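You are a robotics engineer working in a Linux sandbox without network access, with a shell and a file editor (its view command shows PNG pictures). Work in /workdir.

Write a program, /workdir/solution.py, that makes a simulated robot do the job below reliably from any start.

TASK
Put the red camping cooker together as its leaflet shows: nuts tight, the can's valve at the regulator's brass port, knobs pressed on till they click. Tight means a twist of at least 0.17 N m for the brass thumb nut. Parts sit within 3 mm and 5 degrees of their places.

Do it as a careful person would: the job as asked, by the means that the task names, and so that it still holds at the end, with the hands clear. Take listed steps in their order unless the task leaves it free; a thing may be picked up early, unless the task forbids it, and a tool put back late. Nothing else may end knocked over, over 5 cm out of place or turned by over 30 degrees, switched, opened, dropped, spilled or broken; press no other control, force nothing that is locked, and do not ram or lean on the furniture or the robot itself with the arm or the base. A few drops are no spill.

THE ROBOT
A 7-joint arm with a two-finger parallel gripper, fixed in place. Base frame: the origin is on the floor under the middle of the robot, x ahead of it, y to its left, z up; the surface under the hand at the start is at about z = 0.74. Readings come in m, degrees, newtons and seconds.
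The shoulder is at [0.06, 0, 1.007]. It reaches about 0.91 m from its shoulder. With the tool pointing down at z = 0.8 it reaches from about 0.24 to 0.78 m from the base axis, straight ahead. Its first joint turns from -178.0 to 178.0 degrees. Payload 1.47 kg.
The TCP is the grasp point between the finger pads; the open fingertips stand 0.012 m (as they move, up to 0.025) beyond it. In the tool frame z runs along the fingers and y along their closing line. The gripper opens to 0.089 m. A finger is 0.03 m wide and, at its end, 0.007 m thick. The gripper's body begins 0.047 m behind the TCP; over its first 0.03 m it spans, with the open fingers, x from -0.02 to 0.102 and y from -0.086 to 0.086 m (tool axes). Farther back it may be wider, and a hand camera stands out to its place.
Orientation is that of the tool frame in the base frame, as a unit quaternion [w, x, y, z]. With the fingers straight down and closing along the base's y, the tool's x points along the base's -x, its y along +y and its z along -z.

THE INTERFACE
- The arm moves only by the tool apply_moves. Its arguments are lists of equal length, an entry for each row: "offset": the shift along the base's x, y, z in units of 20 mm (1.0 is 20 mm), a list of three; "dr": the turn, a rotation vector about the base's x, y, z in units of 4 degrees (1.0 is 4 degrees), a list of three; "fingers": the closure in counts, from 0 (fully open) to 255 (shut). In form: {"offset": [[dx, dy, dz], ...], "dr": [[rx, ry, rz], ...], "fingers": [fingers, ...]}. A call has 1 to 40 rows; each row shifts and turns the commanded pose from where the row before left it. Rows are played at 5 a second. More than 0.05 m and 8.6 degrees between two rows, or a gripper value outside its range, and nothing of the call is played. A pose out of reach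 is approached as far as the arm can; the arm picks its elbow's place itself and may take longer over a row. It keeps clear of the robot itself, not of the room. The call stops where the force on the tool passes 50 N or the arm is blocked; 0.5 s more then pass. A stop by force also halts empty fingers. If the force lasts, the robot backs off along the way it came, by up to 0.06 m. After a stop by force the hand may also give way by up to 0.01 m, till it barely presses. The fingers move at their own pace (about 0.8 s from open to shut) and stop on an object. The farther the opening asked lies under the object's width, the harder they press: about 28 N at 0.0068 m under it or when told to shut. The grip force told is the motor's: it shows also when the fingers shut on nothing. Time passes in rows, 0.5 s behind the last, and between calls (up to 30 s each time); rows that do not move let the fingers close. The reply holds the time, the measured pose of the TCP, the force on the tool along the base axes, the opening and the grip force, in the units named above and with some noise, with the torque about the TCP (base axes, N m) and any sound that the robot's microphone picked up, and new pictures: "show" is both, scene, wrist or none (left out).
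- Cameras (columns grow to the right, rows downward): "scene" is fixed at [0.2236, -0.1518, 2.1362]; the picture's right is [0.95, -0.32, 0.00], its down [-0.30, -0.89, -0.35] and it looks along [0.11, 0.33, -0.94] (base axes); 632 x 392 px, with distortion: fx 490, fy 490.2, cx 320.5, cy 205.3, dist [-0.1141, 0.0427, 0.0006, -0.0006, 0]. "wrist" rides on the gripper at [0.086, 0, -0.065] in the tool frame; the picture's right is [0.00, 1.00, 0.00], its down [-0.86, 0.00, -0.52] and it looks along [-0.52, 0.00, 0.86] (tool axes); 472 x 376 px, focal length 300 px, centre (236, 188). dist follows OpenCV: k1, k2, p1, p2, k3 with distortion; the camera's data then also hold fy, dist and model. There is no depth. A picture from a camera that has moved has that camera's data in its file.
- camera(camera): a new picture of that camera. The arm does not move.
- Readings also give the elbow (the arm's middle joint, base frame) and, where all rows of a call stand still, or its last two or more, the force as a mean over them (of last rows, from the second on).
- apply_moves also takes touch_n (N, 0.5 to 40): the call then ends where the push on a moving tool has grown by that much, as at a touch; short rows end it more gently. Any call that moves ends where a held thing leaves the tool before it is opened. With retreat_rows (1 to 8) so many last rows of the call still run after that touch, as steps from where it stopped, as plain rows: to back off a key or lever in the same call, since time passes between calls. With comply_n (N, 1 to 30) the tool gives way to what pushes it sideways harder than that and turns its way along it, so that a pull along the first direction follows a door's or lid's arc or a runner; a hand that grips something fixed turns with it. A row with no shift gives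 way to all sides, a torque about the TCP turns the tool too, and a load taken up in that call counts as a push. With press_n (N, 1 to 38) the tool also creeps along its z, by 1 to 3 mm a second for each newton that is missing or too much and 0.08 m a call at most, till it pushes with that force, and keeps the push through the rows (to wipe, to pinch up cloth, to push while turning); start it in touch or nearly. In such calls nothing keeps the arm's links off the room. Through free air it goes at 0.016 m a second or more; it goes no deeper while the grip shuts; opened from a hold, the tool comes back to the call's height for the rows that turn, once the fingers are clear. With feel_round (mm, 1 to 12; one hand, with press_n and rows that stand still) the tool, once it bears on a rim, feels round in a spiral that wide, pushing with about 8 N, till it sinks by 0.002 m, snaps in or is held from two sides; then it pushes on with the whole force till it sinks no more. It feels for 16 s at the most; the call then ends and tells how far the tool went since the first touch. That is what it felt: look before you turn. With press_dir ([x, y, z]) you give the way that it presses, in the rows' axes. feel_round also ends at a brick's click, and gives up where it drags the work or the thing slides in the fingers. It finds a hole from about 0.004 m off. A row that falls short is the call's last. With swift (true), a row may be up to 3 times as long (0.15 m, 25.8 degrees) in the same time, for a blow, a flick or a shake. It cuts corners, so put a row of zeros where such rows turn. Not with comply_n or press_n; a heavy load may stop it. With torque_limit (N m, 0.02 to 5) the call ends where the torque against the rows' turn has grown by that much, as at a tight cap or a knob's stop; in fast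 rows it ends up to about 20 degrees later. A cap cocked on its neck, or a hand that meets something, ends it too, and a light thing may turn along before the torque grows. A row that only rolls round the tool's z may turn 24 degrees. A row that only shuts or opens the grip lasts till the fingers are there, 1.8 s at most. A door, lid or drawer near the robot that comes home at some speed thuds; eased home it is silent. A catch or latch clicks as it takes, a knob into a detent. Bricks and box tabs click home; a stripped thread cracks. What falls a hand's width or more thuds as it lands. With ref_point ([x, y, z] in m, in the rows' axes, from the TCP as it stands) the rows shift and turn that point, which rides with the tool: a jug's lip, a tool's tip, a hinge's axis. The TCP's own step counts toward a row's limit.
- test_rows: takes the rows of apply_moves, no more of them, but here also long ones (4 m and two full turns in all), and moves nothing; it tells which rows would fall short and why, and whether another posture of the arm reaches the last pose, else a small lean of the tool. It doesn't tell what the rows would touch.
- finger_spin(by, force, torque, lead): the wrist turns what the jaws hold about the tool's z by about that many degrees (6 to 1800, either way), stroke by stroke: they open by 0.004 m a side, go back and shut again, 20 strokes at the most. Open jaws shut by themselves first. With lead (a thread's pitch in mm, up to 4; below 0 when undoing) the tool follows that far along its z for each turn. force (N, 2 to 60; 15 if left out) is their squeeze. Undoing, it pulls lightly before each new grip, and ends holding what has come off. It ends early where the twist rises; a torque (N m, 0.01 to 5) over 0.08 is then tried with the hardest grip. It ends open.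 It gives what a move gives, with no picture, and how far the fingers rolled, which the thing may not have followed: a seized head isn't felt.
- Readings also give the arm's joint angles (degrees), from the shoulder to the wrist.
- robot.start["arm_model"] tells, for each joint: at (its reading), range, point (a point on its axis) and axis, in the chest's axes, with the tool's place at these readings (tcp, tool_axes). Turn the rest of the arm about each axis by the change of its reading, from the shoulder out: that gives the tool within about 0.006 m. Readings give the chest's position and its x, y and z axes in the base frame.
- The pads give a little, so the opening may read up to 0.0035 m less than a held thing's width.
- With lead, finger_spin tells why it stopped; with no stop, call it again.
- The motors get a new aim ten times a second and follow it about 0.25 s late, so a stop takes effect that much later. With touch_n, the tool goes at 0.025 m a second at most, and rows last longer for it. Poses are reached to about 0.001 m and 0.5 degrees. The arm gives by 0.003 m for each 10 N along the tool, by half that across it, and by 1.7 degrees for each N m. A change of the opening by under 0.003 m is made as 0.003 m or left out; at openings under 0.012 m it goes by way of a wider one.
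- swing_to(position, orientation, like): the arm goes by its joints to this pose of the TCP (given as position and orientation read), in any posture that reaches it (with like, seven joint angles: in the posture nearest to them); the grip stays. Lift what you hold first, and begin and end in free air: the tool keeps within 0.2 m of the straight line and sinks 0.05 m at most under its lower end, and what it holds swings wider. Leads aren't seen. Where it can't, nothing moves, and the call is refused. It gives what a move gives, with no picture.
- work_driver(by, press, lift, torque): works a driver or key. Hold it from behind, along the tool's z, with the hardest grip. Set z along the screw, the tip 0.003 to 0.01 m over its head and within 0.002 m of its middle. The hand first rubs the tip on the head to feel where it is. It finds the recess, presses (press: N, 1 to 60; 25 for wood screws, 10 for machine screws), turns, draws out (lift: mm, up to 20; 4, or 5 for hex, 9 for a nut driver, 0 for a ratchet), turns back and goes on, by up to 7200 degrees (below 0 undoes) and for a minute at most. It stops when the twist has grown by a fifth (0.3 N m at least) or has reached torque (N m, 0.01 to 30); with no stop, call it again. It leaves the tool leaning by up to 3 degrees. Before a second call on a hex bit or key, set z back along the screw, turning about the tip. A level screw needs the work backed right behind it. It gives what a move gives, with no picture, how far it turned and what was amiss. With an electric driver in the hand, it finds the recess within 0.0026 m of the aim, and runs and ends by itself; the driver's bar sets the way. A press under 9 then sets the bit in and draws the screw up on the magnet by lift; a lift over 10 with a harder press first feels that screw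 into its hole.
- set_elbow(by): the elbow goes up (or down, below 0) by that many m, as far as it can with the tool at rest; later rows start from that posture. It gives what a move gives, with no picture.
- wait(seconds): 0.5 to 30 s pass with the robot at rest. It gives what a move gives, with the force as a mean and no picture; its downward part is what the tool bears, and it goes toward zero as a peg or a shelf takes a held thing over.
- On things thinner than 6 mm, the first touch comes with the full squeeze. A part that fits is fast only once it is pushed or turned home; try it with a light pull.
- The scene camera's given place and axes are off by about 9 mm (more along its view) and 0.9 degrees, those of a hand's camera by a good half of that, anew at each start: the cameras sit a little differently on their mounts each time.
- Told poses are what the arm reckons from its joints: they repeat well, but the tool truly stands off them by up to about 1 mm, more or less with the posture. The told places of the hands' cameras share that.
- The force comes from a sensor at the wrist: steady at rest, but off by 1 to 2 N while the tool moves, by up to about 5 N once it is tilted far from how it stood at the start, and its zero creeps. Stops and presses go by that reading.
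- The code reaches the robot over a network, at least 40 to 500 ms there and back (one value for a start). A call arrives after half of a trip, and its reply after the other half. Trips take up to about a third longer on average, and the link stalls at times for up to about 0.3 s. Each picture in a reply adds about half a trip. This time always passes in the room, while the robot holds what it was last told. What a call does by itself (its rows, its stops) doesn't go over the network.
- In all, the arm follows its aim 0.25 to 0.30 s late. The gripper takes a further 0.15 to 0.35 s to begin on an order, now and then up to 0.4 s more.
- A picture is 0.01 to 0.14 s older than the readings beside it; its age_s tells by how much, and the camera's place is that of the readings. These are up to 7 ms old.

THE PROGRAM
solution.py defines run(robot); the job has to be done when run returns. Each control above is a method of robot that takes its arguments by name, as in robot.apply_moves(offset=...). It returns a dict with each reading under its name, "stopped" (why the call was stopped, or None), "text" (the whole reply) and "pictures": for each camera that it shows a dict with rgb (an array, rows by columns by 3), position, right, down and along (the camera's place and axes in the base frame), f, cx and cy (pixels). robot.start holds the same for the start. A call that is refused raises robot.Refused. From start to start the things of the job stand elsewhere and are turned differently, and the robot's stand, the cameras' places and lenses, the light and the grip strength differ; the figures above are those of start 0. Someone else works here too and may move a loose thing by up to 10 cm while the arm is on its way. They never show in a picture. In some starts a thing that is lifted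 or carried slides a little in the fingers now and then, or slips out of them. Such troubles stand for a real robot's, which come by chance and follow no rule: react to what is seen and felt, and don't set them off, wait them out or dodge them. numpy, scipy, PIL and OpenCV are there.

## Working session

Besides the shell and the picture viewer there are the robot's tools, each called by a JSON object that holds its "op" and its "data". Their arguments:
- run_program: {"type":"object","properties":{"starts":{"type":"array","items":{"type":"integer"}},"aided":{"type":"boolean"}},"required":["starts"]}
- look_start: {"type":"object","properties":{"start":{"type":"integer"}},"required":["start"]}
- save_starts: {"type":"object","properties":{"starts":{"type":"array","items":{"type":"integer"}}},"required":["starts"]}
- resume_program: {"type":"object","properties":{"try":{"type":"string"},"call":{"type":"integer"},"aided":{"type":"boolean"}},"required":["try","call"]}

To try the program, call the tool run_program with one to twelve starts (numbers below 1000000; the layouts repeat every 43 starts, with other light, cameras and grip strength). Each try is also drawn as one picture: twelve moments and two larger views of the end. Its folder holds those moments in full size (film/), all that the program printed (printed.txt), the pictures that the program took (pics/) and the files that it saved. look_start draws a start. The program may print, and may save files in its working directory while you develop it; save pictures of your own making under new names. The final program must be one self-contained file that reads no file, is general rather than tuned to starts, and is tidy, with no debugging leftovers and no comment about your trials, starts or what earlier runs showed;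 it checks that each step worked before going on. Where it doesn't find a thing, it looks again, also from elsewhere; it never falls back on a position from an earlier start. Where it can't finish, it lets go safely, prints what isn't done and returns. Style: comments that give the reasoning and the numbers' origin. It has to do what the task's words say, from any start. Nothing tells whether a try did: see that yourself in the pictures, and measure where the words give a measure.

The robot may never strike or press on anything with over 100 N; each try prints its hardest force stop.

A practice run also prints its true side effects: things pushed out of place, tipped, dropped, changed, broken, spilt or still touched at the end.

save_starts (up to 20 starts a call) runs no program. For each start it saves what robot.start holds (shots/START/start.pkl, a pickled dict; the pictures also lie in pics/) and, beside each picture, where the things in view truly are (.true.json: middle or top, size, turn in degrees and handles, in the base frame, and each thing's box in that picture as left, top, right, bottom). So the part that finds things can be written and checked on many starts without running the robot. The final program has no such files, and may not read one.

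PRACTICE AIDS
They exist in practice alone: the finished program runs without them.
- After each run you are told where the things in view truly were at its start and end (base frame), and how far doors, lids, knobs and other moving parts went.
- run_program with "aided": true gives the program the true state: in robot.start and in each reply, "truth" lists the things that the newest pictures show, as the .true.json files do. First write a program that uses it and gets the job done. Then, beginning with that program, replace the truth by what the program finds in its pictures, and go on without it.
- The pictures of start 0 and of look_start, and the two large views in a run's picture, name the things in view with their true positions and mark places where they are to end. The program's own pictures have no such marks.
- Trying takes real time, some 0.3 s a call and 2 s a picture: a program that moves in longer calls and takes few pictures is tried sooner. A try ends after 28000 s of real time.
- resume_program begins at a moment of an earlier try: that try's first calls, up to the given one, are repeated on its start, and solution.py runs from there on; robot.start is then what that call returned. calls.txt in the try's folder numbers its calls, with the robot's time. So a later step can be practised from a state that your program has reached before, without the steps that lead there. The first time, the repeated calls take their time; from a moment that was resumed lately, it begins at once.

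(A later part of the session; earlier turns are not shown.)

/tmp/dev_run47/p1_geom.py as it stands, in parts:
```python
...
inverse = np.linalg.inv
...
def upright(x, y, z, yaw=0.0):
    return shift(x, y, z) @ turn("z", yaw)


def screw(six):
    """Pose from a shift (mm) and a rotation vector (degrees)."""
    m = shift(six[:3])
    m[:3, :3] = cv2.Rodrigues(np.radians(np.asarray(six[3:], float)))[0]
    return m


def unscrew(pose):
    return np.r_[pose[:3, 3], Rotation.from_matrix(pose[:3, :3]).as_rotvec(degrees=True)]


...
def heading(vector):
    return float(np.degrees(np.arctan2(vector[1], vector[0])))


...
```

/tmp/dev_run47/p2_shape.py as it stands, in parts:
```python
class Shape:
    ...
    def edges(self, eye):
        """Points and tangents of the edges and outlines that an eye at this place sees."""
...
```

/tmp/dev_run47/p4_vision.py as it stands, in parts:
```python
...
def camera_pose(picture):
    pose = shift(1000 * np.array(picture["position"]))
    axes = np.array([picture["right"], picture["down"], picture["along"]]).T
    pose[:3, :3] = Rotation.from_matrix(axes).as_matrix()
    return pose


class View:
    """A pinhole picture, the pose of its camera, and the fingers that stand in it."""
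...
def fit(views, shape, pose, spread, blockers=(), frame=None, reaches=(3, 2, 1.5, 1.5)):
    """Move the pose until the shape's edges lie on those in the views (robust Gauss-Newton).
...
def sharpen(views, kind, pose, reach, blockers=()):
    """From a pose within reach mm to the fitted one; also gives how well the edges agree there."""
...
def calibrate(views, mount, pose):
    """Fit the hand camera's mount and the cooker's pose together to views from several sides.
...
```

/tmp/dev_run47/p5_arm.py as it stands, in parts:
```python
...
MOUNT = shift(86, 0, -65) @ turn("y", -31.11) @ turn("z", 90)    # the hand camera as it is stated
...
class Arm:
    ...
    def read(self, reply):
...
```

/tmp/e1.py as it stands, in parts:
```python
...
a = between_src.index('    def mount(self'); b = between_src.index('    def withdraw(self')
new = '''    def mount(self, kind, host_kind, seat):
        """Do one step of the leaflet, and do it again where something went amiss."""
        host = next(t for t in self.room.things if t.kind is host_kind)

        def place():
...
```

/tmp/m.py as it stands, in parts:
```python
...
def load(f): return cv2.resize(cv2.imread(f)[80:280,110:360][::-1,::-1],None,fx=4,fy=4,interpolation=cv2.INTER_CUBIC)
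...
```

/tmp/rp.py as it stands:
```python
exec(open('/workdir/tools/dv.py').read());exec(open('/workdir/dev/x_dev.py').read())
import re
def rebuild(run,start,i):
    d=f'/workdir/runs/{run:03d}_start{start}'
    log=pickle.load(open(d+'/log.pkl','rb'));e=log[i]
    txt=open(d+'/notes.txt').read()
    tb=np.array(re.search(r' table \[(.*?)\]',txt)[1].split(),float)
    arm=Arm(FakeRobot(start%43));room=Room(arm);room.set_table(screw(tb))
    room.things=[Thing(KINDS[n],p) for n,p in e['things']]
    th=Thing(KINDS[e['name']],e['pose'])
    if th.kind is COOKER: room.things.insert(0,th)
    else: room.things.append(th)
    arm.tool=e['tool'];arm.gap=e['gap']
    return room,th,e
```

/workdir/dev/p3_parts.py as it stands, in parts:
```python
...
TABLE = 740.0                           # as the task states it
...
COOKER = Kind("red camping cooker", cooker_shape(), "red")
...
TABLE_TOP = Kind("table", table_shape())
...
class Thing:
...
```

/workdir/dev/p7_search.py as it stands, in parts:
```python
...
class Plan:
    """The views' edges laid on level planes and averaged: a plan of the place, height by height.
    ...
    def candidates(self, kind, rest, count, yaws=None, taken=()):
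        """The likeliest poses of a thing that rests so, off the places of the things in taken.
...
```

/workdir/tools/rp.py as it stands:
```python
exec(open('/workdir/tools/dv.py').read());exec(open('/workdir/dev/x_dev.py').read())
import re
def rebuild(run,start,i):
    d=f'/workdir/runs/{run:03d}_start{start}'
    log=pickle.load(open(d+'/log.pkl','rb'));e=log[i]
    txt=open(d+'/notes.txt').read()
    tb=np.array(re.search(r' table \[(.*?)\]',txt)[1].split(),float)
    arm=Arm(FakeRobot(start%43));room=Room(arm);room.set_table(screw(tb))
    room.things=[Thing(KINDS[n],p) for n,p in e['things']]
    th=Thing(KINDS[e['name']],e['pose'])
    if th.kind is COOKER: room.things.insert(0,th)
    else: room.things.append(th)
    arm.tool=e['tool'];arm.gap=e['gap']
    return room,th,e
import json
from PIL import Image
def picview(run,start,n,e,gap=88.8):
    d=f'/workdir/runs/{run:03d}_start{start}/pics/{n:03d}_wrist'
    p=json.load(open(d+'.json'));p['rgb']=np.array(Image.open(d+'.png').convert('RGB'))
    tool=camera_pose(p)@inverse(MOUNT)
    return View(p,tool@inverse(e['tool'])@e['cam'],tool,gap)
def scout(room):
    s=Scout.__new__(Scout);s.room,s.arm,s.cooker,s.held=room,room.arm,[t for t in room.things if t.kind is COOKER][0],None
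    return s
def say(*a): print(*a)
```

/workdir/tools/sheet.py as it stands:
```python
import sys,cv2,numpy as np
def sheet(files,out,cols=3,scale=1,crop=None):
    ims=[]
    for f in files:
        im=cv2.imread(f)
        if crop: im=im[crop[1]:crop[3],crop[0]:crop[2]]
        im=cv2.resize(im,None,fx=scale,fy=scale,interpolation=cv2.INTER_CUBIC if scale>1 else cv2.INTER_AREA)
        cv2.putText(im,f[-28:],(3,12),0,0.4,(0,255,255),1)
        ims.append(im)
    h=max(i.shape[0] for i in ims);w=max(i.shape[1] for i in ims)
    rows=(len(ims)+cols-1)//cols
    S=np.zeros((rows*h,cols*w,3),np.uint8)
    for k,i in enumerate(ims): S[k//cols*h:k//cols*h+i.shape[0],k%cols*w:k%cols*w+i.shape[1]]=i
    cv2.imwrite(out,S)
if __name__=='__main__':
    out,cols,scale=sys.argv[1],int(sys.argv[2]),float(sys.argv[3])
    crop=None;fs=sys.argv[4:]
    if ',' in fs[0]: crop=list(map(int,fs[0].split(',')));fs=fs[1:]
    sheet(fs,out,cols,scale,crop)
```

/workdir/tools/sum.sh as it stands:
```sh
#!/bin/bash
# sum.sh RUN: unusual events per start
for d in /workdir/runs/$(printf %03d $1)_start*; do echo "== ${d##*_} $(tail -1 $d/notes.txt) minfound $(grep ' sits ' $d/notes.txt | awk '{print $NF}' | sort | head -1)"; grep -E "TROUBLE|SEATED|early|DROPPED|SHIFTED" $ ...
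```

```bash
cd /workdir; tools/sum.sh 56 150 6; python3 tools/ev.py 56; cat runs/056_start118/notes.txt
```

```text
== start112 t=1298 cpu 100.993787571 minfound 0.72
 t=958 TROUBLE a swing was stopped: the held thing left the tool
 t=959 DROPPED gas regulator [ 351.8 -463.5 890. ] T[ 122.1 97.7 -150. ] tilt0/0 yaw-5
== start113 t=1314 cpu 87.996302089 minfound 0.74
 t=147 TROUBLE the steel drip plate is not where it was
 t=1137 SHIFTED [ 0. 2. 0. 0. 0. 0.5] 0.48
== start114 t=1471 cpu 85.352193465 minfound 0.65
== start115 t=1293 cpu 83.879394644 minfound 0.70
== start116 t=1204 cpu 81.293746413 minfound 0.70
== start117 t=1348 cpu 108.739126833 minfound 0.55
 t=924 TROUBLE the gas regulator did not come up
== start118 t=82 cpu 10.998779223 minfound 
== start119 t=1216 cpu 85.000258694 minfound 0.74
 t=1056 SHIFTED [ 0.2 2. 0. 0. 0. 0. ] 0.60
== start120 t=1182 cpu 84.793963062 minfound 0.63
== start121 t=1478 cpu 92.366438714 minfound 0.77
 t=802 early 18.75 the force on the tool changed by as much as was asked; the commanded pose now lies on the row's line, as far along as the tool got
 t=834 early 19.79 the force on the tool changed by as much as was asked; the commanded pose now lies on the row's line, as far along as the tool got
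 t=856 TROUBLE the wind guard ring does not go into its place
== start122 t=1289 cpu 90.14920153 minfound 0.72
 t=95 TROUBLE the burner body is not where it was
== start123 t=1429 cpu 91.304185984 minfound 0.69
 t=201 TROUBLE the brass thumb nut has moved away
 t=1243 SHIFTED [ 0. -1. 0. 0. 0. -0.] 0.61
056_start112 15 
056_start113 16 black pan arm0 [1.2 2.2 0. ] tilt0 yaw0; black pan arm1 [ 2.2 -1.5  0. ] tilt0 yaw0
056_start114 15 
056_start115 15 
056_start116 15 
056_start117 15 
056_start118 0 
056_start119 15 black pan arm1 [ 2.4 -0.8  0. ] tilt0 yaw0
056_start120 15 red bay cover0 [-1.5  1.4  1. ] tilt0 yaw0
056_start121 15 
056_start122 15 
056_start123 15 
burner body          11 mean [ 0.1  0.4 -0.1  0.   0. ] sd [0.4 0.6 0.  0.  0. ] max [1.  1.7 0.1 0.  0. ]
steel drip plate     11 mean [-0.1  0.6 -0.5  0.   0.2] sd [0.5 0.5 0.  0.  0.4] max [0.9 1.6 0.5 0.  1. ]
brass thumb nut      22 mean [0.1 0.1 0.  0.  0. ] sd [0.2 0.5 0.  0.  0. ] max [0.7 1.1 0.  0.  0. ]
brass flame ring     11 mean [ 0.2  0.5 -0.9  0.   0. ] sd [0.4 0.6 0.  0.  0. ] max [0.9 1.6 0.9 0.  0. ]
black burner top     11 mean [ 0.2  0.5 -1.   0.   0. ] sd [0.3 0.5 0.  0.  0. ] max [0.9 1.7 1.  0.  0. ]
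wind guard ring      11 mean [-0.   0.6  0.   0.   0. ] sd [0.8 0.7 0.  0.  0. ] max [1.1 1.6 0.  0.  0. ]
black pan arm        44 mean [0.6 0.  0.  0.  0. ] sd [0.8 0.9 0.  0.  0.4] max [2.4 2.2 0.  0.  1. ]
gas regulator        11 mean [-0.2  0.3  0.   0.   0. ] sd [0.4 0.4 0.  0.  0. ] max [1.2 0.9 0.  0.  0. ]
slim butane can      11 mean [-0.4  0.2  0.   0.   0. ] sd [0.3 0.6 0.  0.  0. ] max [1.  1.5 0.  0.  0. ]
red bay cover        11 mean [-0.1  0.4  1.   0.  -0.1] sd [0.6 0.6 0.  0.  0.3] max [1.5 1.4 1.  0.  1. ]
black gas knob       11 mean [-0.1  0.2  0.   0.   0. ] sd [0.5 0.4 0.  0.  0. ] max [0.8 0.7 0.  0.  0. ]
orange spark button  1 mean [-0.3  0.4  0.5  0.   0. ] sd [0. 0. 0. 0. 0.] max [0.3 0.4 0.5 0.  0. ]
  t=8 cooker [488.2  13.3 740.   -0.    0.  -89.9] 0.83
  t=32 mount [-4.7 -0.8  4.3 -0.1  1.1 -2.7] [488.   12.3 740.1  -0.   -0.  -87. ] 6 0.87
  t=52 table [590.2 -33.1 740.    0.    0.  -87.2] 0.38
  t=74 table [586.6 -33.9 740.    0.   -0.  -86.9] 0.33
t=82 cpu 10.998779223
```

```bash
cd /workdir; head -30 runs/056_start118/calls.txt | tr '\n' ';'; ls runs/056_start118/pics | grep png | tr '\n' ' '; echo; grep -h " mount " runs/05[06]_start*/notes.txt runs/04[27]_start*/notes.txt | sed -E 's/ +/ /g' | cut -c1-100
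```

```text
1 2.4 s swing_to;2 6.1 s swing_to;3 8.0 s apply_moves;4 8.1 s camera;5 12.1 s swing_to;6 13.2 s apply_moves;7 13.3 s camera;8 16.6 s swing_to;9 17.7 s apply_moves;10 17.8 s camera;11 19.4 s swing_to;12 20.5 s apply_moves;13 20.6 s camera;14 23.6 s swing_to;15 24.6 s apply_moves;16 24.8 s camera;17 27.7 s swing_to;18 28.8 s apply_moves;19 28.9 s camera;20 31.3 s swing_to;21 32.4 s apply_moves;22 32.5 s camera;23 37.8 s swing_to;24 38.9 s apply_moves;25 39.0 s camera;26 40.8 s swing_to;27 41.9 s apply_moves;28 42.0 s camera;29 44.3 s swing_to;30 46.2 s apply_moves;000_scene.png 000_wrist.png 005_wrist.png 009_wrist.png 013_wrist.png 016_wrist.png 020_wrist.png 024_wrist.png 027_wrist.png 031_wrist.png 034_wrist.png 038_wrist.png 041_wrist.png 045_wrist.png 050_wrist.png 054_wrist.png 057_wrist.png 061_wrist.png 064_wrist.png 
 t=34 mount [ 4.6 0.5 -2.5 -0.2 -0.5 0.3] [540.3 376.4 739.4 -0. 0. -43.1] 6 0.95
 t=35 mount [ 5.2 -0.1 5.7 -0.3 0.4 0.1] [ 498.7 -176. 739.3 -0. -0. -91.4] 6 0.95
 t=31 mount [-0.3 5.6 -6.6 0.3 0.4 -1.3] [503.1 398.5 739.1 -0. -0. -47.7] 6 0.95
 t=36 mount [ 3.7 2.1 -7.8 0.2 -0.7 0.2] [528.8 290.7 738.8 -0. -0. -38.9] 6 0.95
 t=36 mount [ 1.5 0.8 5.3 -0.2 -0.2 0.3] [ 399.5 433.7 739.5 0. 0. -143.5] 6 0.94
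 t=33 mount [-0.6 3.1 5.8 -0.2 0.1 0.7] [437.9 318.4 739.3 -0. 0. -44.3] 6 0.94
 t=32 mount [ 5.5 3. -4.2 -0.6 0.7 -0.1] [ 559.6 -71.1 739.4 0. -0. -176.5] 6 0.94
 t=29 mount [ 1.4 -2.1 1.9 -0.2 0. -1.3] [ 413.2 430.6 740.6 0. 0. -145.5] 6 0.94
 t=36 mount [ 3.2 6.2 0.3 -0.1 0.6 -0.7] [522.2 428. 738.2 -0. -0. -35.3] 6 0.96
 t=37 mount [ 1.3 -0.1 -1.1 0. 0.2 0.2] [543.6 -64.7 739.6 0. 0. -89.3] 6 0.92
 t=30 mount [-4.3 -0.6 2.7 -0.4 0.1 -1.6] [383.3 419.1 739.4 0. -0. -44.9] 6 0.93
 t=33 mount [-1.8 0.1 3.9 -0.1 0.1 -0.6] [527.5 413.9 739.1 -0. -0. -45.9] 6 0.95
 t=31 mount [-2. -6.6 9.3 -0.2 0.7 -0.4] [504.9 -70.5 739.4 -0. -0. -89.7] 6 0.94
 t=33 mount [ 2.9 0.8 -3.2 -0.3 -0.3 -0.1] [542.7 -72.1 738.9 -0. -0. -89.3] 6 0.94
 t=40 mount [ 1.4 4.1 0.1 0.2 -0.5 0.1] [475.2 380.6 739.5 -0. 0. 134.3] 6 0.93
 t=34 mount [ 2.4 0.5 -9. -0.2 -0.4 -0.2] [474.5 423.3 739.3 0. 0. -44.9] 6 0.96
 t=30 mount [0.1 4.9 5. 0. 0. 0.4] [509.6 -31.4 738.7 0. 0. -90.9] 6 0.94
 t=28 mount [-0.2 0.4 -6.6 -0.1 0.2 0.2] [501.5 66.7 739.4 -0. -0. -89.7] 6 0.93
 t=32 mount [-4.7 -0.8 4.3 -0.1 1.1 -2.7] [488. 12.3 740.1 -0. -0. -87. ] 6 0.87
 t=29 mount [ 6.8 -1.8 -7.7 -0.7 0.2 0.2] [551.8 -64. 739.2 -0. -0. -84. ] 6 0.95
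 t=29 mount [ 1.7 6.7 -8.9 -0.1 0.1 -0.3] [375.7 395.5 739.5 -0. -0. -45.7] 6 0.94
 t=36 mount [-1.2 1.2 -4.7 -0.1 0. -0.4] [481.1 464.2 739.5 -0. -0. -50.1] 6 0.95
 t=31 mount [-1.6 -4.5 -1.3 -0.4 0.3 0.8] [504.4 -69.3 739.6 -0. -0. -90.1] 6 0.94
 t=34 mount [ 2.9 -0.6 10.1 -0.2 0.2 0. ] [ 504.7 -120.1 739.2 0. -0. -90.2] 6 0.95
 t=35 mount [ 1.5 0.1 11.7 -0.5 -0.2 0.3] [540.7 376.1 739.7 0. -0. -42.9] 6 0.95
 t=29 mount [-1.9 -5.5 -5.2 0.2 -0. -0.2] [521.4 427.9 739.2 -0. 0. -35.6] 6 0.96
 t=32 mount [ 3.4 3.1 -1.1 -0. -0.1 0.3] [542. -71. 739.4 -0. -0. -89.6] 6 0.95
 t=30 mount [ 3.2 -0.1 -0.6 -0. 0.2 0.1] [502.2 66.7 739.6 0. -0. -89.6] 6 0.94
 t=31 mount [ 3.1 0.5 -2.7 0.5 0.4 -0.4] [375.6 395. 739. -0. -0. -45.4] 6 0.92
 t=30 mount [ 1.1 -0.7 3.2 0.4 -0.6 -0.3] [481.3 464.3 738.6 -0. -0. -49.6] 6 0.95
 t=27 mount [ 6.9 5.9 3.3 -0.7 -0.6 -0.6] [370.5 413.9 738.7 0. -0. -44.7] 6 0.95
 t=33 mount [-2.2 2. -2. -0. 0.4 -0.5] [ 499.8 364.3 739.2 -0. -0. -135. ] 6 0.96
 t=28 mount [-3.6 -3.1 -2.9 -0.2 0.7 -0.7] [455.7 358.7 740.3 -0. -0. -37.8] 6 0.94
 t=30 mount [ 3.6 1.5 6.7 0.4 -0.4 -0.3] [442.1 429. 739.5 -0. -0. 133.3] 6 0.94
 t=28 mount [ 0. 0.7 -8.6 -0. 0. -0.2] [514.7 -79.8 739.6 0. -0. -91.8] 6 0.95
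 t=31 mount [ 7.7 1.8 1.3 -0.3 -0.2 1.1] [551.1 24.8 739.1 0. -0. -92.7] 6 0.93
 t=30 mount [ 3.5 -0. -0.7 0. 0.1 0.1] [502.1 66.6 739.7 0. -0. -89.7] 6 0.94
 t=31 mount [ 7.4 1.6 1. -0.3 -0.2 0.8] [551.2 24.6 739.3 0. -0. -92.5] 6 0.94
 t=34 mount [ 2.1 -3.8 0.9 -0. 0.2 -0.1] [504.8 -69.9 739.3 0. -0. -89.6] 6 0.95
 t=29 mount [0.6 1.8 6.9 0. 0.4 0. ] [518.5 375.1 739.4 -0. -0. -35.4] 6 0.96
 t=33 mount [ 3.4 -4.3 6.2 0.4 0.2 0.4] [547. 370.7 738.8 -0. 0. -43.3] 6 0.95
 t=28 mount [ 0.7 -1.7 7.3 0. 0.1 -0.1] [528.2 305.5 739.1 0. -0. -45.9] 6 0.94
 t=31 mount [ 3.2 0.7 8.7 -0.5 0.5 -0.4] [489.7 305.5 739.5 -0. 0. -45.1] 6 0.95
 t=35 mount [-2.5 -5.5 0.1 -0.2 0. -0.2] [563.6 319.2 739.2 -0. 0. 48.3] 6 0.94
 t=32 mount [ 0.8 1.1 7.4 -0.3 0.3 -0.4] [489.6 -0. 739.4 -0. 0. -2.6] 6 0.93
 t=31 mount [-2.7 0.2 -7. -0.1 0. -0. ] [459. 364.5 739.1 -0. -0. -45. ] 6 0.93
 t=30 mount [ 1.2 -1.2 -3.6 -0.3 0.3 -0.2] [551.1 26.3 739.4 -0. -0. -92.4] 6 0.93
 t=31 mount [ 0.1 1.9 -0.2 0.1 -0.4 -0.5] [ 523.4 -101.1 738.9 0. 0. -90. ] 6 0.94
```

```bash
cd /workdir; cat > /tmp/t5.py <<'EOF'
exec(open('/workdir/tools/rp.py').read())
def pv(run,start,n,mount):
    d=f'/workdir/runs/{run:03d}_start{start}/pics/{n:03d}_wrist'
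    p=json.load(open(d+'.json'));p['rgb']=np.array(Image.open(d+'.png').convert('RGB'))
    tool=camera_pose(p)@inverse(MOUNT)
    return View(p,tool@mount,tool,88.8)
for run,start in ((56,118),(50,110),(50,107),(50,102),(56,112)):
    ns=sorted(int(os.path.basename(f)[:-10]) for f in glob.glob(f'/workdir/runs/{run:03d}_start{start}/pics/*_wrist.png'))
    pose=screw(np.array(re.findall(r' cooker \[(.*?)\]',open(f'/workdir/runs/{run:03d}_start{start}/notes.txt').read())[0].split(),float))
    pose[2,3]=TABLE
    for sel in (ns[2:8],ns[1:8],ns[2:14]):
        views=[pv(run,start,n,MOUNT) for n in sel]
        m,p,f=calibrate(views,MOUNT,pose)
        print(start,len(sel),unscrew(inverse(MOUNT)@m),unscrew(p),round(f,2))
EOF
python3 /tmp/t5.py; python3 tools/sheet.py v/a.png 3 1 runs/056_start118/pics/0{09,13,16,20,24,27}_wrist.png
```

```text
118 6 [-4.2 -0.3  4.4 -0.1  1.  -2.4] [488.8  12.4 740.3  -0.   -0.  -87.3] 0.89
118 7 [ 0.2 -0.7  4.2 -0.1  0.3 -1.5] [488.8  12.3 740.4  -0.   -0.  -88.3] 0.85
118 12 [ 1.  -0.7  4.4 -0.1  0.1  0.2] [488.7  12.4 740.2  -0.   -0.  -90.1] 0.81
110 6 [-4.1 -0.   3.1 -0.3  0.  -1.3] [382.8 419.5 739.2  -0.   -0.  -45.1] 0.92
110 7 [-4.6 -0.3  3.  -0.4  0.1 -1.2] [382.8 419.6 739.2  -0.   -0.  -45.2] 0.93
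110 12 [-3.5  0.1  3.2 -0.3 -0.1 -0.7] [382.8 419.6 739.2  -0.   -0.  -45.8] 0.92
107 6 [ 1.  -1.8  2.  -0.2  0.1 -1.2] [ 412.9  430.2  740.7    0.     0.  -145.5] 0.94
107 7 [ 2.1 -1.7  2.  -0.2 -0.1 -0.8] [ 412.8  430.1  740.6    0.    -0.  -146. ] 0.94
107 12 [ 1.9 -1.9  2.2 -0.2 -0.1 -0.7] [ 412.8  430.2  740.6    0.    -0.  -146. ] 0.93
102 6 [-1.2  6.4 -6.8  0.3  0.6 -1.8] [503.9 399.  739.5  -0.   -0.  -47.2] 0.94
102 7 [-0.5  5.8 -6.8  0.2  0.4 -1.5] [503.9 399.  739.5  -0.   -0.  -47.5] 0.95
102 12 [-0.2  6.7 -6.7  0.3  0.3 -0.2] [503.7 399.1 739.5  -0.   -0.  -48.8] 0.92
112 6 [-2.  -6.2  9.5 -0.2  0.7 -0.4] [504.1 -71.3 739.6  -0.   -0.  -89.7] 0.93
112 7 [-2.1 -6.4  9.5 -0.2  0.7 -0.4] [504.1 -71.3 739.6  -0.   -0.  -89.7] 0.94
112 12 [-1.9 -6.5 10.1 -0.2  0.7 -0.1] [504.  -71.3 739.1  -0.   -0.  -90. ] 0.92
```

View /workdir/v/a.png

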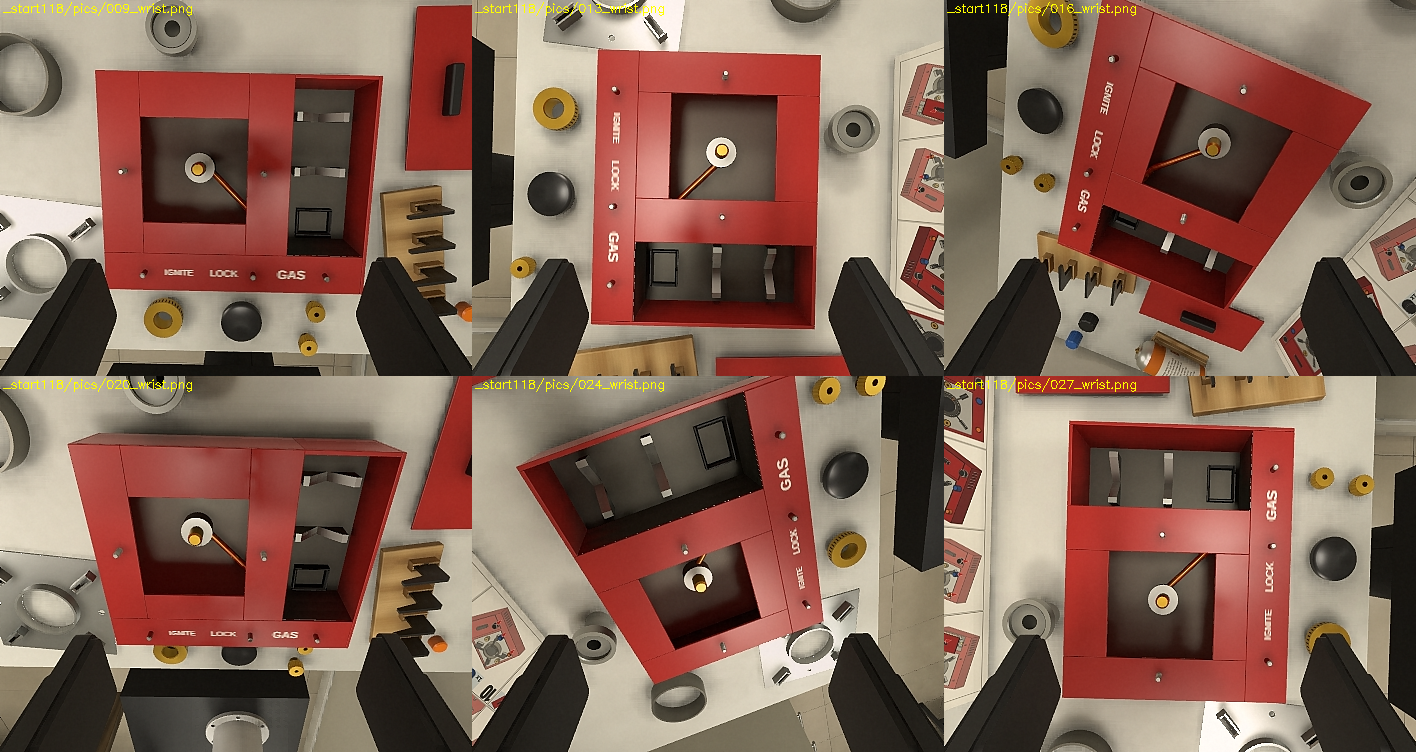

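```bash
cd /workdir; cat > /tmp/t6.py <<'EOF'
exec(open('/tmp/t5.py').read().split('for run,start')[0])
for run,start in ((56,118),(56,112)):
    ns=sorted(int(os.path.basename(f)[:-10]) for f in glob.glob(f'/workdir/runs/{run:03d}_start{start}/pics/*_wrist.png'))
    pose=screw(np.array(re.findall(r' cooker \[(.*?)\]',open(f'/workdir/runs/{run:03d}_start{start}/notes.txt').read())[0].split(),float))
    pose[2,3]=TABLE
    views=[pv(run,start,n,MOUNT) for n in ns[1:14]]
    m,p,f=calibrate(views,MOUNT,pose)
    print(start,unscrew(inverse(MOUNT)@m),unscrew(p),round(f,2),views[0].f)
    for v,n in zip(views,ns[1:14]):
        own,fo=fit([v],COOKER.shape,p,np.array([3,3,3,.1,.1,1]),reaches=(4,3,2,1.5,1.5))
        j=json.load(open(f'/workdir/runs/{run:03d}_start{start}/pics/{n:03d}_wrist.json'))
        print('  ',unscrew(inverse(p)@own),round(fo,2),len(v.edges(COOKER.shape,p)[0]),j.get('age_s'),v.tool[:3,3])
print({k:v for k,v in j.items()})
EOF
python3 /tmp/t6.py
```

```text
118 [ 2.2 -1.2  4.5 -0.2 -0.1  0.3] [488.7  12.4 740.2  -0.   -0.  -90.1] 0.82 299.5
   [ 0.4  0.1 -0.  -0.  -0.   0. ] 0.97 864 0.047 [ 495.8   10.1 1127.2]
   [-0.1  0.1 -0.1 -0.  -0.   0.1] 0.96 837 0.014 [ 484.5   13.5 1043.8]
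   [ 0.2 -1.4 -0.9 -0.1 -0.2  0.2] 0.95 864 0.021 [ 490.   -26.3 1035.9]
   [ 0.4  0.6  0.5 -0.  -0.4 -0. ] 0.94 804 0.039 [ 501.7   94.8 1024.3]
   [ 0.4 -0.4 -0.3  0.  -0.1 -0.1] 0.96 864 0.042 [ 568.4   15.7 1024.7]
   [ 0.2 -0.5 -0.4  0.1 -0.2 -0.1] 0.95 842 0.041 [ 506.   -67.6 1023.7]
   [-0.1  1.3  0.8  0.2 -0.   0.1] 0.96 864 0.029 [ 487.7   53.9 1035.9]
   [-0.1 -0.4 -0.1 -0.   0.  -0.1] 0.99 182 0.021 [ 401.1 -244.5 1072.3]
   [-2.3 -0.4 -0.7 -0.   0.   0.2] 0.98 167 0.032 [ 514.9 -208.4 1055. ]
   [-0.8 -0.2  0.3 -0.1  0.   0.2] 0.96 650 0.019 [ 543.4   14.2 1058.5]
   [-0.7  0.9 -0.4 -0.   0.   0.4] 0.85 131 0.027 [ 503.7  234.6 1054.5]
   [ 0.3  0.8 -0.5  0.  -0.   0.2] 0.93 169 0.028 [ 389.2  264.9 1071.2]
   [ 0.  -0.4  0.  -0.   0.  -0.1] 0.99 186 0.017 [ 402.4 -244.2 1071.3]
112 [-1.9 -6.8 10.1 -0.3  0.7 -0.1] [504.1 -71.3 739.1  -0.   -0.  -90. ] 0.93 299.5
   [ 0.   0.1 -0.4 -0.  -0.   0. ] 0.97 864 0.03 [ 493.2  -70.1 1125.5]
   [ 0.   0.1 -0.1 -0.  -0.1  0. ] 0.98 861 0.025 [ 496.3  -67.2 1043.2]
   [ 0.   0.1 -0.1  0.  -0.1  0. ] 0.96 861 0.021 [ 495.6 -107.1 1036.1]
   [ 0.4  0.1  0.2  0.1 -0.2 -0. ] 0.92 816 0.033 [ 525.3   11.9 1024.1]
   [ 0.  -0.5 -0.2  0.  -0.1 -0.1] 0.93 864 0.031 [ 578.7  -77.5 1024.1]
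   [-0.2 -0.1 -0.4  0.  -0.  -0. ] 0.91 836 0.032 [ 504.3 -150.  1024.7]
   [ 0.1 -0.1  0.1 -0.   0.  -0. ] 0.96 864 0.03 [ 506.8  -28.7 1036.4]
   [-0.9  0.2 -0.1 -0.   0.   0. ] 0.98 187 0.05 [ 377.2 -309.7 1072.3]
   [-1.4  0.3 -1.6 -0.   0.  -0.1] 0.99 191 0.049 [ 492.7 -295.  1054.5]
   [-0.2 -0.2 -0.1 -0.  -0.   0. ] 0.98 657 0.04 [ 521.   -73.2 1055.4]
   [ 0.5  0.2 -0.2  0.   0.   0.1] 0.92 154 0.038 [ 554.3  146.5 1054.5]
   [ 0.7  0.6 -0.1 -0.   0.   0.1] 0.93 210 0.034 [ 447.6  191.6 1072.3]
   [ 0.2  0.1 -0.1  0.  -0.1  0. ] 0.96 361 0.022 [ 522.7  -21.7 1125.3]
{'position': [0.4545, 0.0296, 1.1911], 'right': [0.7116, 0.0467, 0.7011], 'down': [-0.0484, -0.9922, 0.1152], 'along': [0.701, -0.1159, -0.7037], 'f': 299.5, 'cx': 236.0, 'cy': 188.0, 'age_s': 0.022}
```

```bash
cd /workdir; cat > /tmp/t7.py <<'EOF'
exec(open('/tmp/t5.py').read().split('for run,start')[0])
np.set_printoptions(precision=1)
D=[d for r in (56,50,47,42) for d in sorted(glob.glob(f'/workdir/runs/{r:03d}_start*'))]
for d in D[int(sys.argv[1])::2]:
    run,start=int(d.split('/')[-1][:3]),int(d.split('start')[1]);txt=open(d+'/notes.txt').read()
    ns=sorted(int(os.path.basename(f)[:-10]) for f in glob.glob(d+'/pics/*_wrist.png'))
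    ck=re.findall(r't=\d+ cooker \[(.*?)\]',txt);k=len(ck)
    pose=screw(np.array(ck[-1].split(),float));pose[2,3]=TABLE
    views=[pv(run,start,n,MOUNT) for n in ns[1+k:13+k]]
    m,p,f=calibrate(views,MOUNT,pose)
    cooker=Thing(COOKER,p)
    frame = upright(*cooker.pose[:2, 3], TABLE, heading(cooker.pose[:3, 3]) - 90)
    poses, cell = Plan(views, frame, 720, 620, [cooker]).candidates(TABLE_TOP, np.eye(4), 8, range(-90, 90, 2))
    fits = [sharpen(views, TABLE_TOP, pose, 1.5 * cell) for pose in poses]
    ms=sorted([(edges - np.linalg.norm((pose - frame)[:3, 3]) / 1500,pose) for pose, edges in fits],key=lambda a:-a[0])
    second=next((a for a,q in ms if np.linalg.norm((q-ms[0][1])[:3,3])>8),0)
    old=re.findall(r' mount \[(.*?)\].* (\S+)',txt)[-1]
    print(start,unscrew(inverse(MOUNT)@m)[3:],round(f,2),'old',old[0].split()[-1],old[1],'table yaw %.1f m %.2f second %.2f'%(heading(ms[0][1][:3,0]),ms[0][0],second),'old',re.findall(r' table \[.* (\S+)\] (\S+)',txt),flush=True)
EOF
(python3 /tmp/t7.py 0 > /tmp/o0 &  python3 /tmp/t7.py 1 > /tmp/o1; wait); cat /tmp/o0 /tmp/o1
```

```text
112 [-0.2  0.7 -0.1] 0.92 old -0.4 0.94 table yaw -90.0 m 0.59 second 0.40 old [('-89.9', '0.64')]
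114 [ 0.2 -0.6  0.1] 0.94 old 0.1 0.93 table yaw -45.2 m 0.64 second 0.48 old [('-45.2', '0.63')]
116 [0.  0.1 0.2] 0.93 old 0.4 0.94 table yaw -89.8 m 0.72 second 0.41 old []
118 [-0.1  0.1  0.2] 0.81 old -2.7 0.87 table yaw -90.2 m 0.67 second 0.37 old [('-87.2', '0.38'), ('-86.9', '0.33')]
120 [-0.2  0.1 -0.5] 0.91 old -0.3 0.94 table yaw -45.0 m 0.76 second 0.42 old [('-45.1', '0.77')]
122 [-0.5  0.4  0.6] 0.93 old 0.8 0.94 table yaw -89.9 m 0.63 second 0.39 old [('-90.1', '0.72')]
100 [-0.2 -0.4 -0.3] 0.94 old 0.3 0.95 table yaw -45.0 m 0.68 second 0.42 old [('-45.2', '0.63')]
102 [ 0.3  0.3 -0.2] 0.92 old -1.3 0.95 table yaw -45.1 m 0.64 second 0.37 old [('-44.6', '0.46')]
104 [-0.2 -0.2  0. ] 0.93 old 0.3 0.94 table yaw -45.0 m 0.71 second 0.49 old [('-45.1', '0.70')]
106 [-0.6  0.5  0.3] 0.95 old -0.1 0.94 table yaw -90.0 m 0.73 second 0.32 old [('-89.7', '0.67')]
108 [-0.2  0.6 -0.5] 0.95 old -0.7 0.96 table yaw -45.0 m 0.65 second 0.33 old []
110 [-0.3 -0.1 -0.7] 0.92 old -1.6 0.93 table yaw -45.0 m 0.81 second 0.45 old [('-44.5', '0.72')]
74 [-0.   0.1  0.2] 0.94 old 0.1 0.94 table yaw -90.0 m 0.73 second 0.43 old []
90 [-0.   0.2  0.3] 0.94 old -0.1 0.95 table yaw -90.0 m 0.64 second 0.45 old [('-89.8', '0.70')]
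92 [ 0.4  0.3 -0.1] 0.93 old 0.4 0.95 table yaw -45.0 m 0.67 second 0.43 old [('-45.3', '0.64')]
94 [-0.5  0.4 -0. ] 0.93 old -0.4 0.95 table yaw -44.9 m 0.74 second 0.46 old [('-44.7', '0.70')]
96 [-0.3  0.2 -0.2] 0.94 old -0.4 0.93 table yaw -90.0 m 0.70 second 0.37 old [('-89.9', '0.78')]
98 [-0.3  0.2 -0.1] 0.93 old -0.2 0.93 table yaw -90.0 m 0.72 second 0.39 old []
57 [-0.5 -0.1 -0.1] 0.94 old 0.3 0.95 table yaw -45.1 m 0.69 second 0.45 old [('-45.2', '0.73')]
70 [ 0.  -0.1  0.3] 0.94 old 0.3 0.95 table yaw -89.9 m 0.69 second 0.31 old [('-89.9', '0.71')]
77 [ 0.4  0.4 -0.2] 0.92 old -0.4 0.92 table yaw -45.0 m 0.80 second 0.45 old [('-44.9', '0.86')]
82 [-0.8 -0.6 -0.4] 0.94 old -0.6 0.95 table yaw -45.0 m 0.74 second 0.34 old [('-44.9', '0.78')]
86 [-0.2  0.6 -0. ] 0.93 old -0.7 0.94 table yaw -44.9 m 0.72 second 0.34 old [('-44.6', '0.70')]
88 [-0.   0.  -0.3] 0.95 old -0.2 0.95 table yaw -90.0 m 0.67 second 0.28 old [('-90.1', '0.79')]
113 [-0.3 -0.5  0.3] 0.93 old -0.1 0.94 table yaw -90.2 m 0.72 second 0.40 old [('-89.9', '0.69')]
115 [-0.2 -0.3 -0.6] 0.94 old -0.2 0.96 table yaw -45.0 m 0.70 second 0.32 old [('-45.2', '0.71')]
117 [-0.1  0.2  0.1] 0.9 old 0.2 0.93 table yaw -90.0 m 0.74 second 0.41 old []
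119 [-0.6  0.1  0.5] 0.93 old 0.2 0.95 table yaw -90.1 m 0.70 second 0.31 old []
121 [-0.2  0.  -0.5] 0.95 old -0.4 0.95 table yaw -45.0 m 0.79 second 0.54 old []
123 [-0.3  0.2 -0.1] 0.95 old 0. 0.95 table yaw -90.1 m 0.70 second 0.46 old [('-90.1', '0.77')]
101 [-0.3  0.3  0.2] 0.94 old 0.1 0.95 table yaw -90.1 m 0.70 second 0.48 old [('-90.1', '0.80')]
103 [ 0.2 -0.8  0.5] 0.94 old 0.2 0.95 table yaw -45.0 m 0.76 second 0.40 old [('-44.9', '0.74')]
105 [-0.2  0.1  0.5] 0.93 old 0.7 0.94 table yaw -45.0 m 0.73 second 0.42 old [('-45.1', '0.71')]
107 [-0.2 -0.1 -0.7] 0.93 old -1.3 0.94 table yaw -44.9 m 0.68 second 0.38 old [('-44.7', '0.64')]
109 [-0.   0.2  0.5] 0.9 old 0.2 0.92 table yaw -90.0 m 0.72 second 0.39 old [('-89.9', '0.72')]
111 [-0.1  0.1 -0.1] 0.93 old -0.6 0.95 table yaw -45.0 m 0.68 second 0.35 old [('-44.8', '0.65')]
89 [-0.3  0.1 -0.2] 0.93 old 0.8 0.94 table yaw -90.0 m 0.68 second 0.33 old [('-90.6', '0.52')]
91 [ 0.   0.4 -0. ] 0.95 old 0. 0.96 table yaw -45.0 m 0.66 second 0.45 old []
93 [0.1 0.  0. ] 0.94 old -0.1 0.94 table yaw -45.0 m 0.81 second 0.47 old []
95 [-0.2 -0.1 -0.3] 0.93 old -0.2 0.94 table yaw -45.1 m 0.70 second 0.35 old [('-45.1', '0.71')]
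97 [-0.2  0.  -0.1] 0.91 old -0. 0.93 table yaw -45.0 m 0.67 second 0.50 old []
99 [ 0.1 -0.3 -0.7] 0.93 old -0.5 0.94 table yaw -89.9 m 0.64 second 0.41 old []
65 [ 0.2 -0.  -0.3] 0.95 old -0.2 0.96 table yaw -44.9 m 0.68 second 0.34 old []
74 [-0.   0.1  0.2] 0.94 old 0.1 0.94 table yaw -90.0 m 0.73 second 0.43 old [('-89.9', '0.85')]
78 [ 0.4 -0.6  0.1] 0.94 old -0.3 0.95 table yaw -45.0 m 0.76 second 0.50 old [('-44.8', '0.79')]
84 [-0.1  0.4 -0.3] 0.95 old -0.5 0.96 table yaw -44.9 m 0.71 second 0.46 old [('-44.8', '0.73')]
87 [ 0.4 -0.5 -0.5] 0.93 old -0.3 0.94 table yaw -45.0 m 0.66 second 0.43 old [('-45.1', '0.67')]
89 [-0.3  0.1 -0.2] 0.92 old 1.1 0.93 table yaw -90.0 m 0.67 second 0.33 old [('-90.7', '0.50'), ('-90.7', '0.47')]
```

```bash
cd /workdir; grep -n -B12 -A12 "early" runs/056_start121/notes.txt | sed -E 's/ +/ /g; s/-0\. /0. /g' | cut -c1-170 | head -60; echo; grep -B8 -A12 "did not come up" runs/056_start117/notes.txt | sed -E 's/ +/ /g; s/-0\. /0. /g' | cut -c1-190
```

```text
117- [62] t=764 held wind guard ring d=[-0.5 -0.6 -0.1 0.1 0.2 0.5] f=0.00 gap=3.6 T[-1.8 -0.8 3.2] tilt4/0
118- [63] t=774 held wind guard ring d=[-2.6 -0.7 7.2 -0.8 -0.2 3.6] f=0.61 gap=3.6 T[ 0.7 1.9 -3.8] tilt4/1
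119- [64] t=774 refit red camping cooker d=[-0.5 0. -0.7 0. 0. 0. ] f=0.89 gap=3.6 T[-0.2 -0.2 0.1] tilt0/0 yaw0
120- [65] t=777 held wind guard ring d=[ 0. 0.2 -0.2 0.4 0. 0. ] f=0.59 gap=3.6 T[ 1.2 1.9 -3.3] tilt4/0
121- [66] t=777 refit red camping cooker d=[-0.1 0. -0.1 0. 0. 0. ] f=0.89 gap=3.6 T[-0.2 -0.2 0.2] tilt0/0 yaw0
122- t=781 lowered [ 0.3 1. 18.9] [ 0.1 0.1 -0.9] stopped in row 6: the force on the tool changed by as much a
123- t=783 pushed [ 0.2 1.3 18.9] [-1.4 -2.4 7.7] None
124- t=788 felt [-0.3 3.8 14. ] [ 0.1 -0.9 6.6] stopped in row 5: it sank and bears again, or is held from two sides; the commanded pose is now the measured one
125- [67] t=796 held wind guard ring d=[-0.8 0.6 1. 1.1 0.9 0.3] f=0.51 gap=3.6 T[ 0.7 1.8 -3.1] tilt6/1
126- [68] t=796 refit red camping cooker d=[-0.1 -0.3 0.1 0. 0. 0. ] f=0.88 gap=3.6 T[-0.1 0.2 0.1] tilt0/0 yaw0
127- [69] t=799 held wind guard ring d=[ 0.1 -0.1 -0.2 0.3 -0.3 0.1] f=0.49 gap=3.6 T[ 1.1 1.8 -3.4] tilt4/0
128- [70] t=799 refit red camping cooker d=[ 0.1 0.2 -0.2 0. 0. 0. ] f=0.89 gap=3.6 T[-0.2 -0.1 0.3] tilt0/0 yaw0
129: t=802 early 18.75 stopped in row 3: the force on the tool changed by as much as was asked; the commanded pose now lies on the row's line, as far along as the tool go
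130- t=803 lowered [ 0. 1. 18.7] [-0.2 0. -0.5] stopped in row 5: the force on the tool changed by as much a
131- t=805 pushed [ 0.5 2.3 18.9] [-1.8 -2.3 8.1] None
132- t=822 felt [ 0.6 5.2 13.6] [0.3 1.1 6.2] None
133- [71] t=829 held wind guard ring d=[-0.7 -0.2 1.7 0.3 0. 1. ] f=0.54 gap=3.6 T[ 1.1 2.2 -5. ] tilt6/0
134- [72] t=829 refit red camping cooker d=[-0.2 -0.2 0.5 0. 0. 0. ] f=0.88 gap=3.6 T[ 0.1 0.2 -0.2] tilt0/0 yaw0
135- [73] t=832 held wind guard ring d=[-0.1 0.1 -0.3 0.2 0.3 0. ] f=0.55 gap=3.6 T[ 1.6 2. -4.1] tilt5/0
136- [74] t=832 refit red camping cooker d=[-0.1 0.3 -0.2 0. 0. 0. ] f=0.87 gap=3.6 T[ 0.2 -0.1 0. ] tilt0/0 yaw0
137: t=834 early 19.79 stopped in row 3: the force on the tool changed by as much as was asked; the commanded pose now lies on the row's line, as far along as the tool go
138- t=836 lowered [ 0.5 0.8 19.8] [-0.5 -0.2 -0.7] stopped in row 5: the force on the tool changed by as much a
139- t=838 pushed [ 1. 2. 19.7] [-1.7 -2. 7.6] None
140- t=855 felt [-0.5 4.2 14.6] [0.1 0.6 6.3] None
141- t=856 TROUBLE the wind guard ring does not go into its place
142- [75] t=866 held wind guard ring d=[ 0.1 -0.1 -0.7 -0.1 -0.1 0. ] f=0.54 gap=3.6 T[-1. 2.8 -4. ] tilt4/0
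143- [76] t=869 held wind guard ring d=[ 0.3 0.2 -0.5 -0.1 -0.1 -0.4] f=0.53 gap=3.6 T[-0.7 2.3 -4.1] tilt4/0
144- t=874 lowered [0. 0.6 7.5] [-0.4 -0.1 -0.4] stopped in row 13: the force on the tool changed by as much 
145- t=880 way wind guard ring 30 30 2.88 1.26 False
146- [77] t=891 refit wind guard ring d=[-0.5 2.5 0.6 0. 0. 0. ] f=0.80 gap=18.7 T[ 0.3 -1. -0.5] tilt0/0
147- [78] t=898 refit wind guard ring d=[-0.2 0.2 0. 0. 0. 0. ] f=0.90 gap=18.7 T[ 0.6 -1.1 -0.5] tilt0/0
148- [79] t=898 refit wind guard ring d=[ 0.2 0. 0. 0. 0. 0. ] f=0.84 gap=18.7 T[ 0.4 -1.1 -0.4] tilt0/0
149- [80] t=900 held wind guard ring d=[ 0.5 -0.5 0. 0. 0. 0. ] f=0.00 gap=2.9 T[-2.1 -0.6 0.6] tilt1/0

 [114] t=902 refit black pan arm d=[ 1.4 -1. -1.2 -0.2 -1.9 0. ] f=0.74 gap=12.7 T[-0.2 -0.5 0.1] tilt0/2 yaw-1
 t=902 sits black pan arm [ 0.2 1.1 -0.9 1.5 1.2 0. ] 0.74
 t=902 way gas regulator 0 0 0.83 0.40 False
 [115] t=911 refit gas regulator d=[ 0.7 0.9 -0.2 0. 0. 0.7] f=0.84 gap=48.7 T[-0.3 -0.4 0.2] tilt0/0 yaw-1
 [116] t=917 refit gas regulator d=[ 0.2 0.1 0. 0. 0. 0. ] f=0.83 gap=48.7 T[-0.5 -0.5 0.2] tilt0/0 yaw-1
 [117] t=917 refit gas regulator d=[-0.4 -0.2 0.4 0. 0. 0. ] f=0.86 gap=48.7 T[-0.1 -0.3 -0.2] tilt0/0 yaw-1
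 [118] t=918 held gas regulator d=[ 0.1 -0.1 0. -0.2 -0.1 -0.1] f=0.00 gap=36.0 T[-0.1 -0.3 -0.2] tilt0/0 yaw-0
 t=920 lift stopped in row 8: the held thing left the tool; the commanded pose is now the measured one
 t=924 TROUBLE the gas regulator did not come up
 found gas regulator [ 313.5 -219. 753. ] m=0.58 T[ 0.4 0. 0. ] tilt90/90 yaw-0
 [119] t=961 refit gas regulator d=[0. 0. 0. 0. 0. -0.] f=0.80 gap=88.7 T[ 0.5 0. 0. ] tilt90/90 yaw-0
 t=961 way gas regulator 24 66 2.65 0.86 True
 [120] t=976 refit gas regulator d=[ 0.3 0.2 0.2 0. 0. 0.1] f=0.85 gap=48.7 T[ 0.2 -0.1 -0.2] tilt90/90 yaw-0
 [121] t=982 refit gas regulator d=[-0.3 -0.1 0. 0. 0. 0. ] f=0.76 gap=48.7 T[ 0.4 -0.1 -0.2] tilt90/90 yaw-0
 [122] t=982 refit gas regulator d=[ 0.6 0.3 0.4 0. 0. 0.1] f=0.85 gap=48.7 T[-0.1 -0.4 -0.6] tilt90/90 yaw-0
 [123] t=983 held gas regulator d=[ 0. 0. 0. -0.2 -0.1 0. ] f=0.00 gap=36.0 T[-0.1 -1.4 -0.6] tilt90/90 yaw-0
 [124] t=993 held gas regulator d=[ 0.2 -0.1 -0.4 0. 0. 0. ] f=0.94 gap=36.0 T[0. 1.1 0.2] tilt0/0 yaw-0
 [125] t=995 held gas regulator d=[ 0. 0. 0. 0. 0. 0.] f=0.87 gap=36.0 T[-0.8 0.6 0.2] tilt0/0 yaw-0
 t=999 lowered [0.9 0.2 0.2] [ 2.6 -2.7 -0.3] stopped in row 11: the force on the tool changed by as much 
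 found gas regulator [344.8 410.3 740. ] m=0.69 T[0.7 0. 0. ] tilt0/0 yaw0
 [126] t=1051 refit gas regulator d=[0. 0. 0. 0. 0. 0.] f=0.82 gap=88.7 T[ 0.7 -0.1 0. ] tilt0/0 yaw0
```

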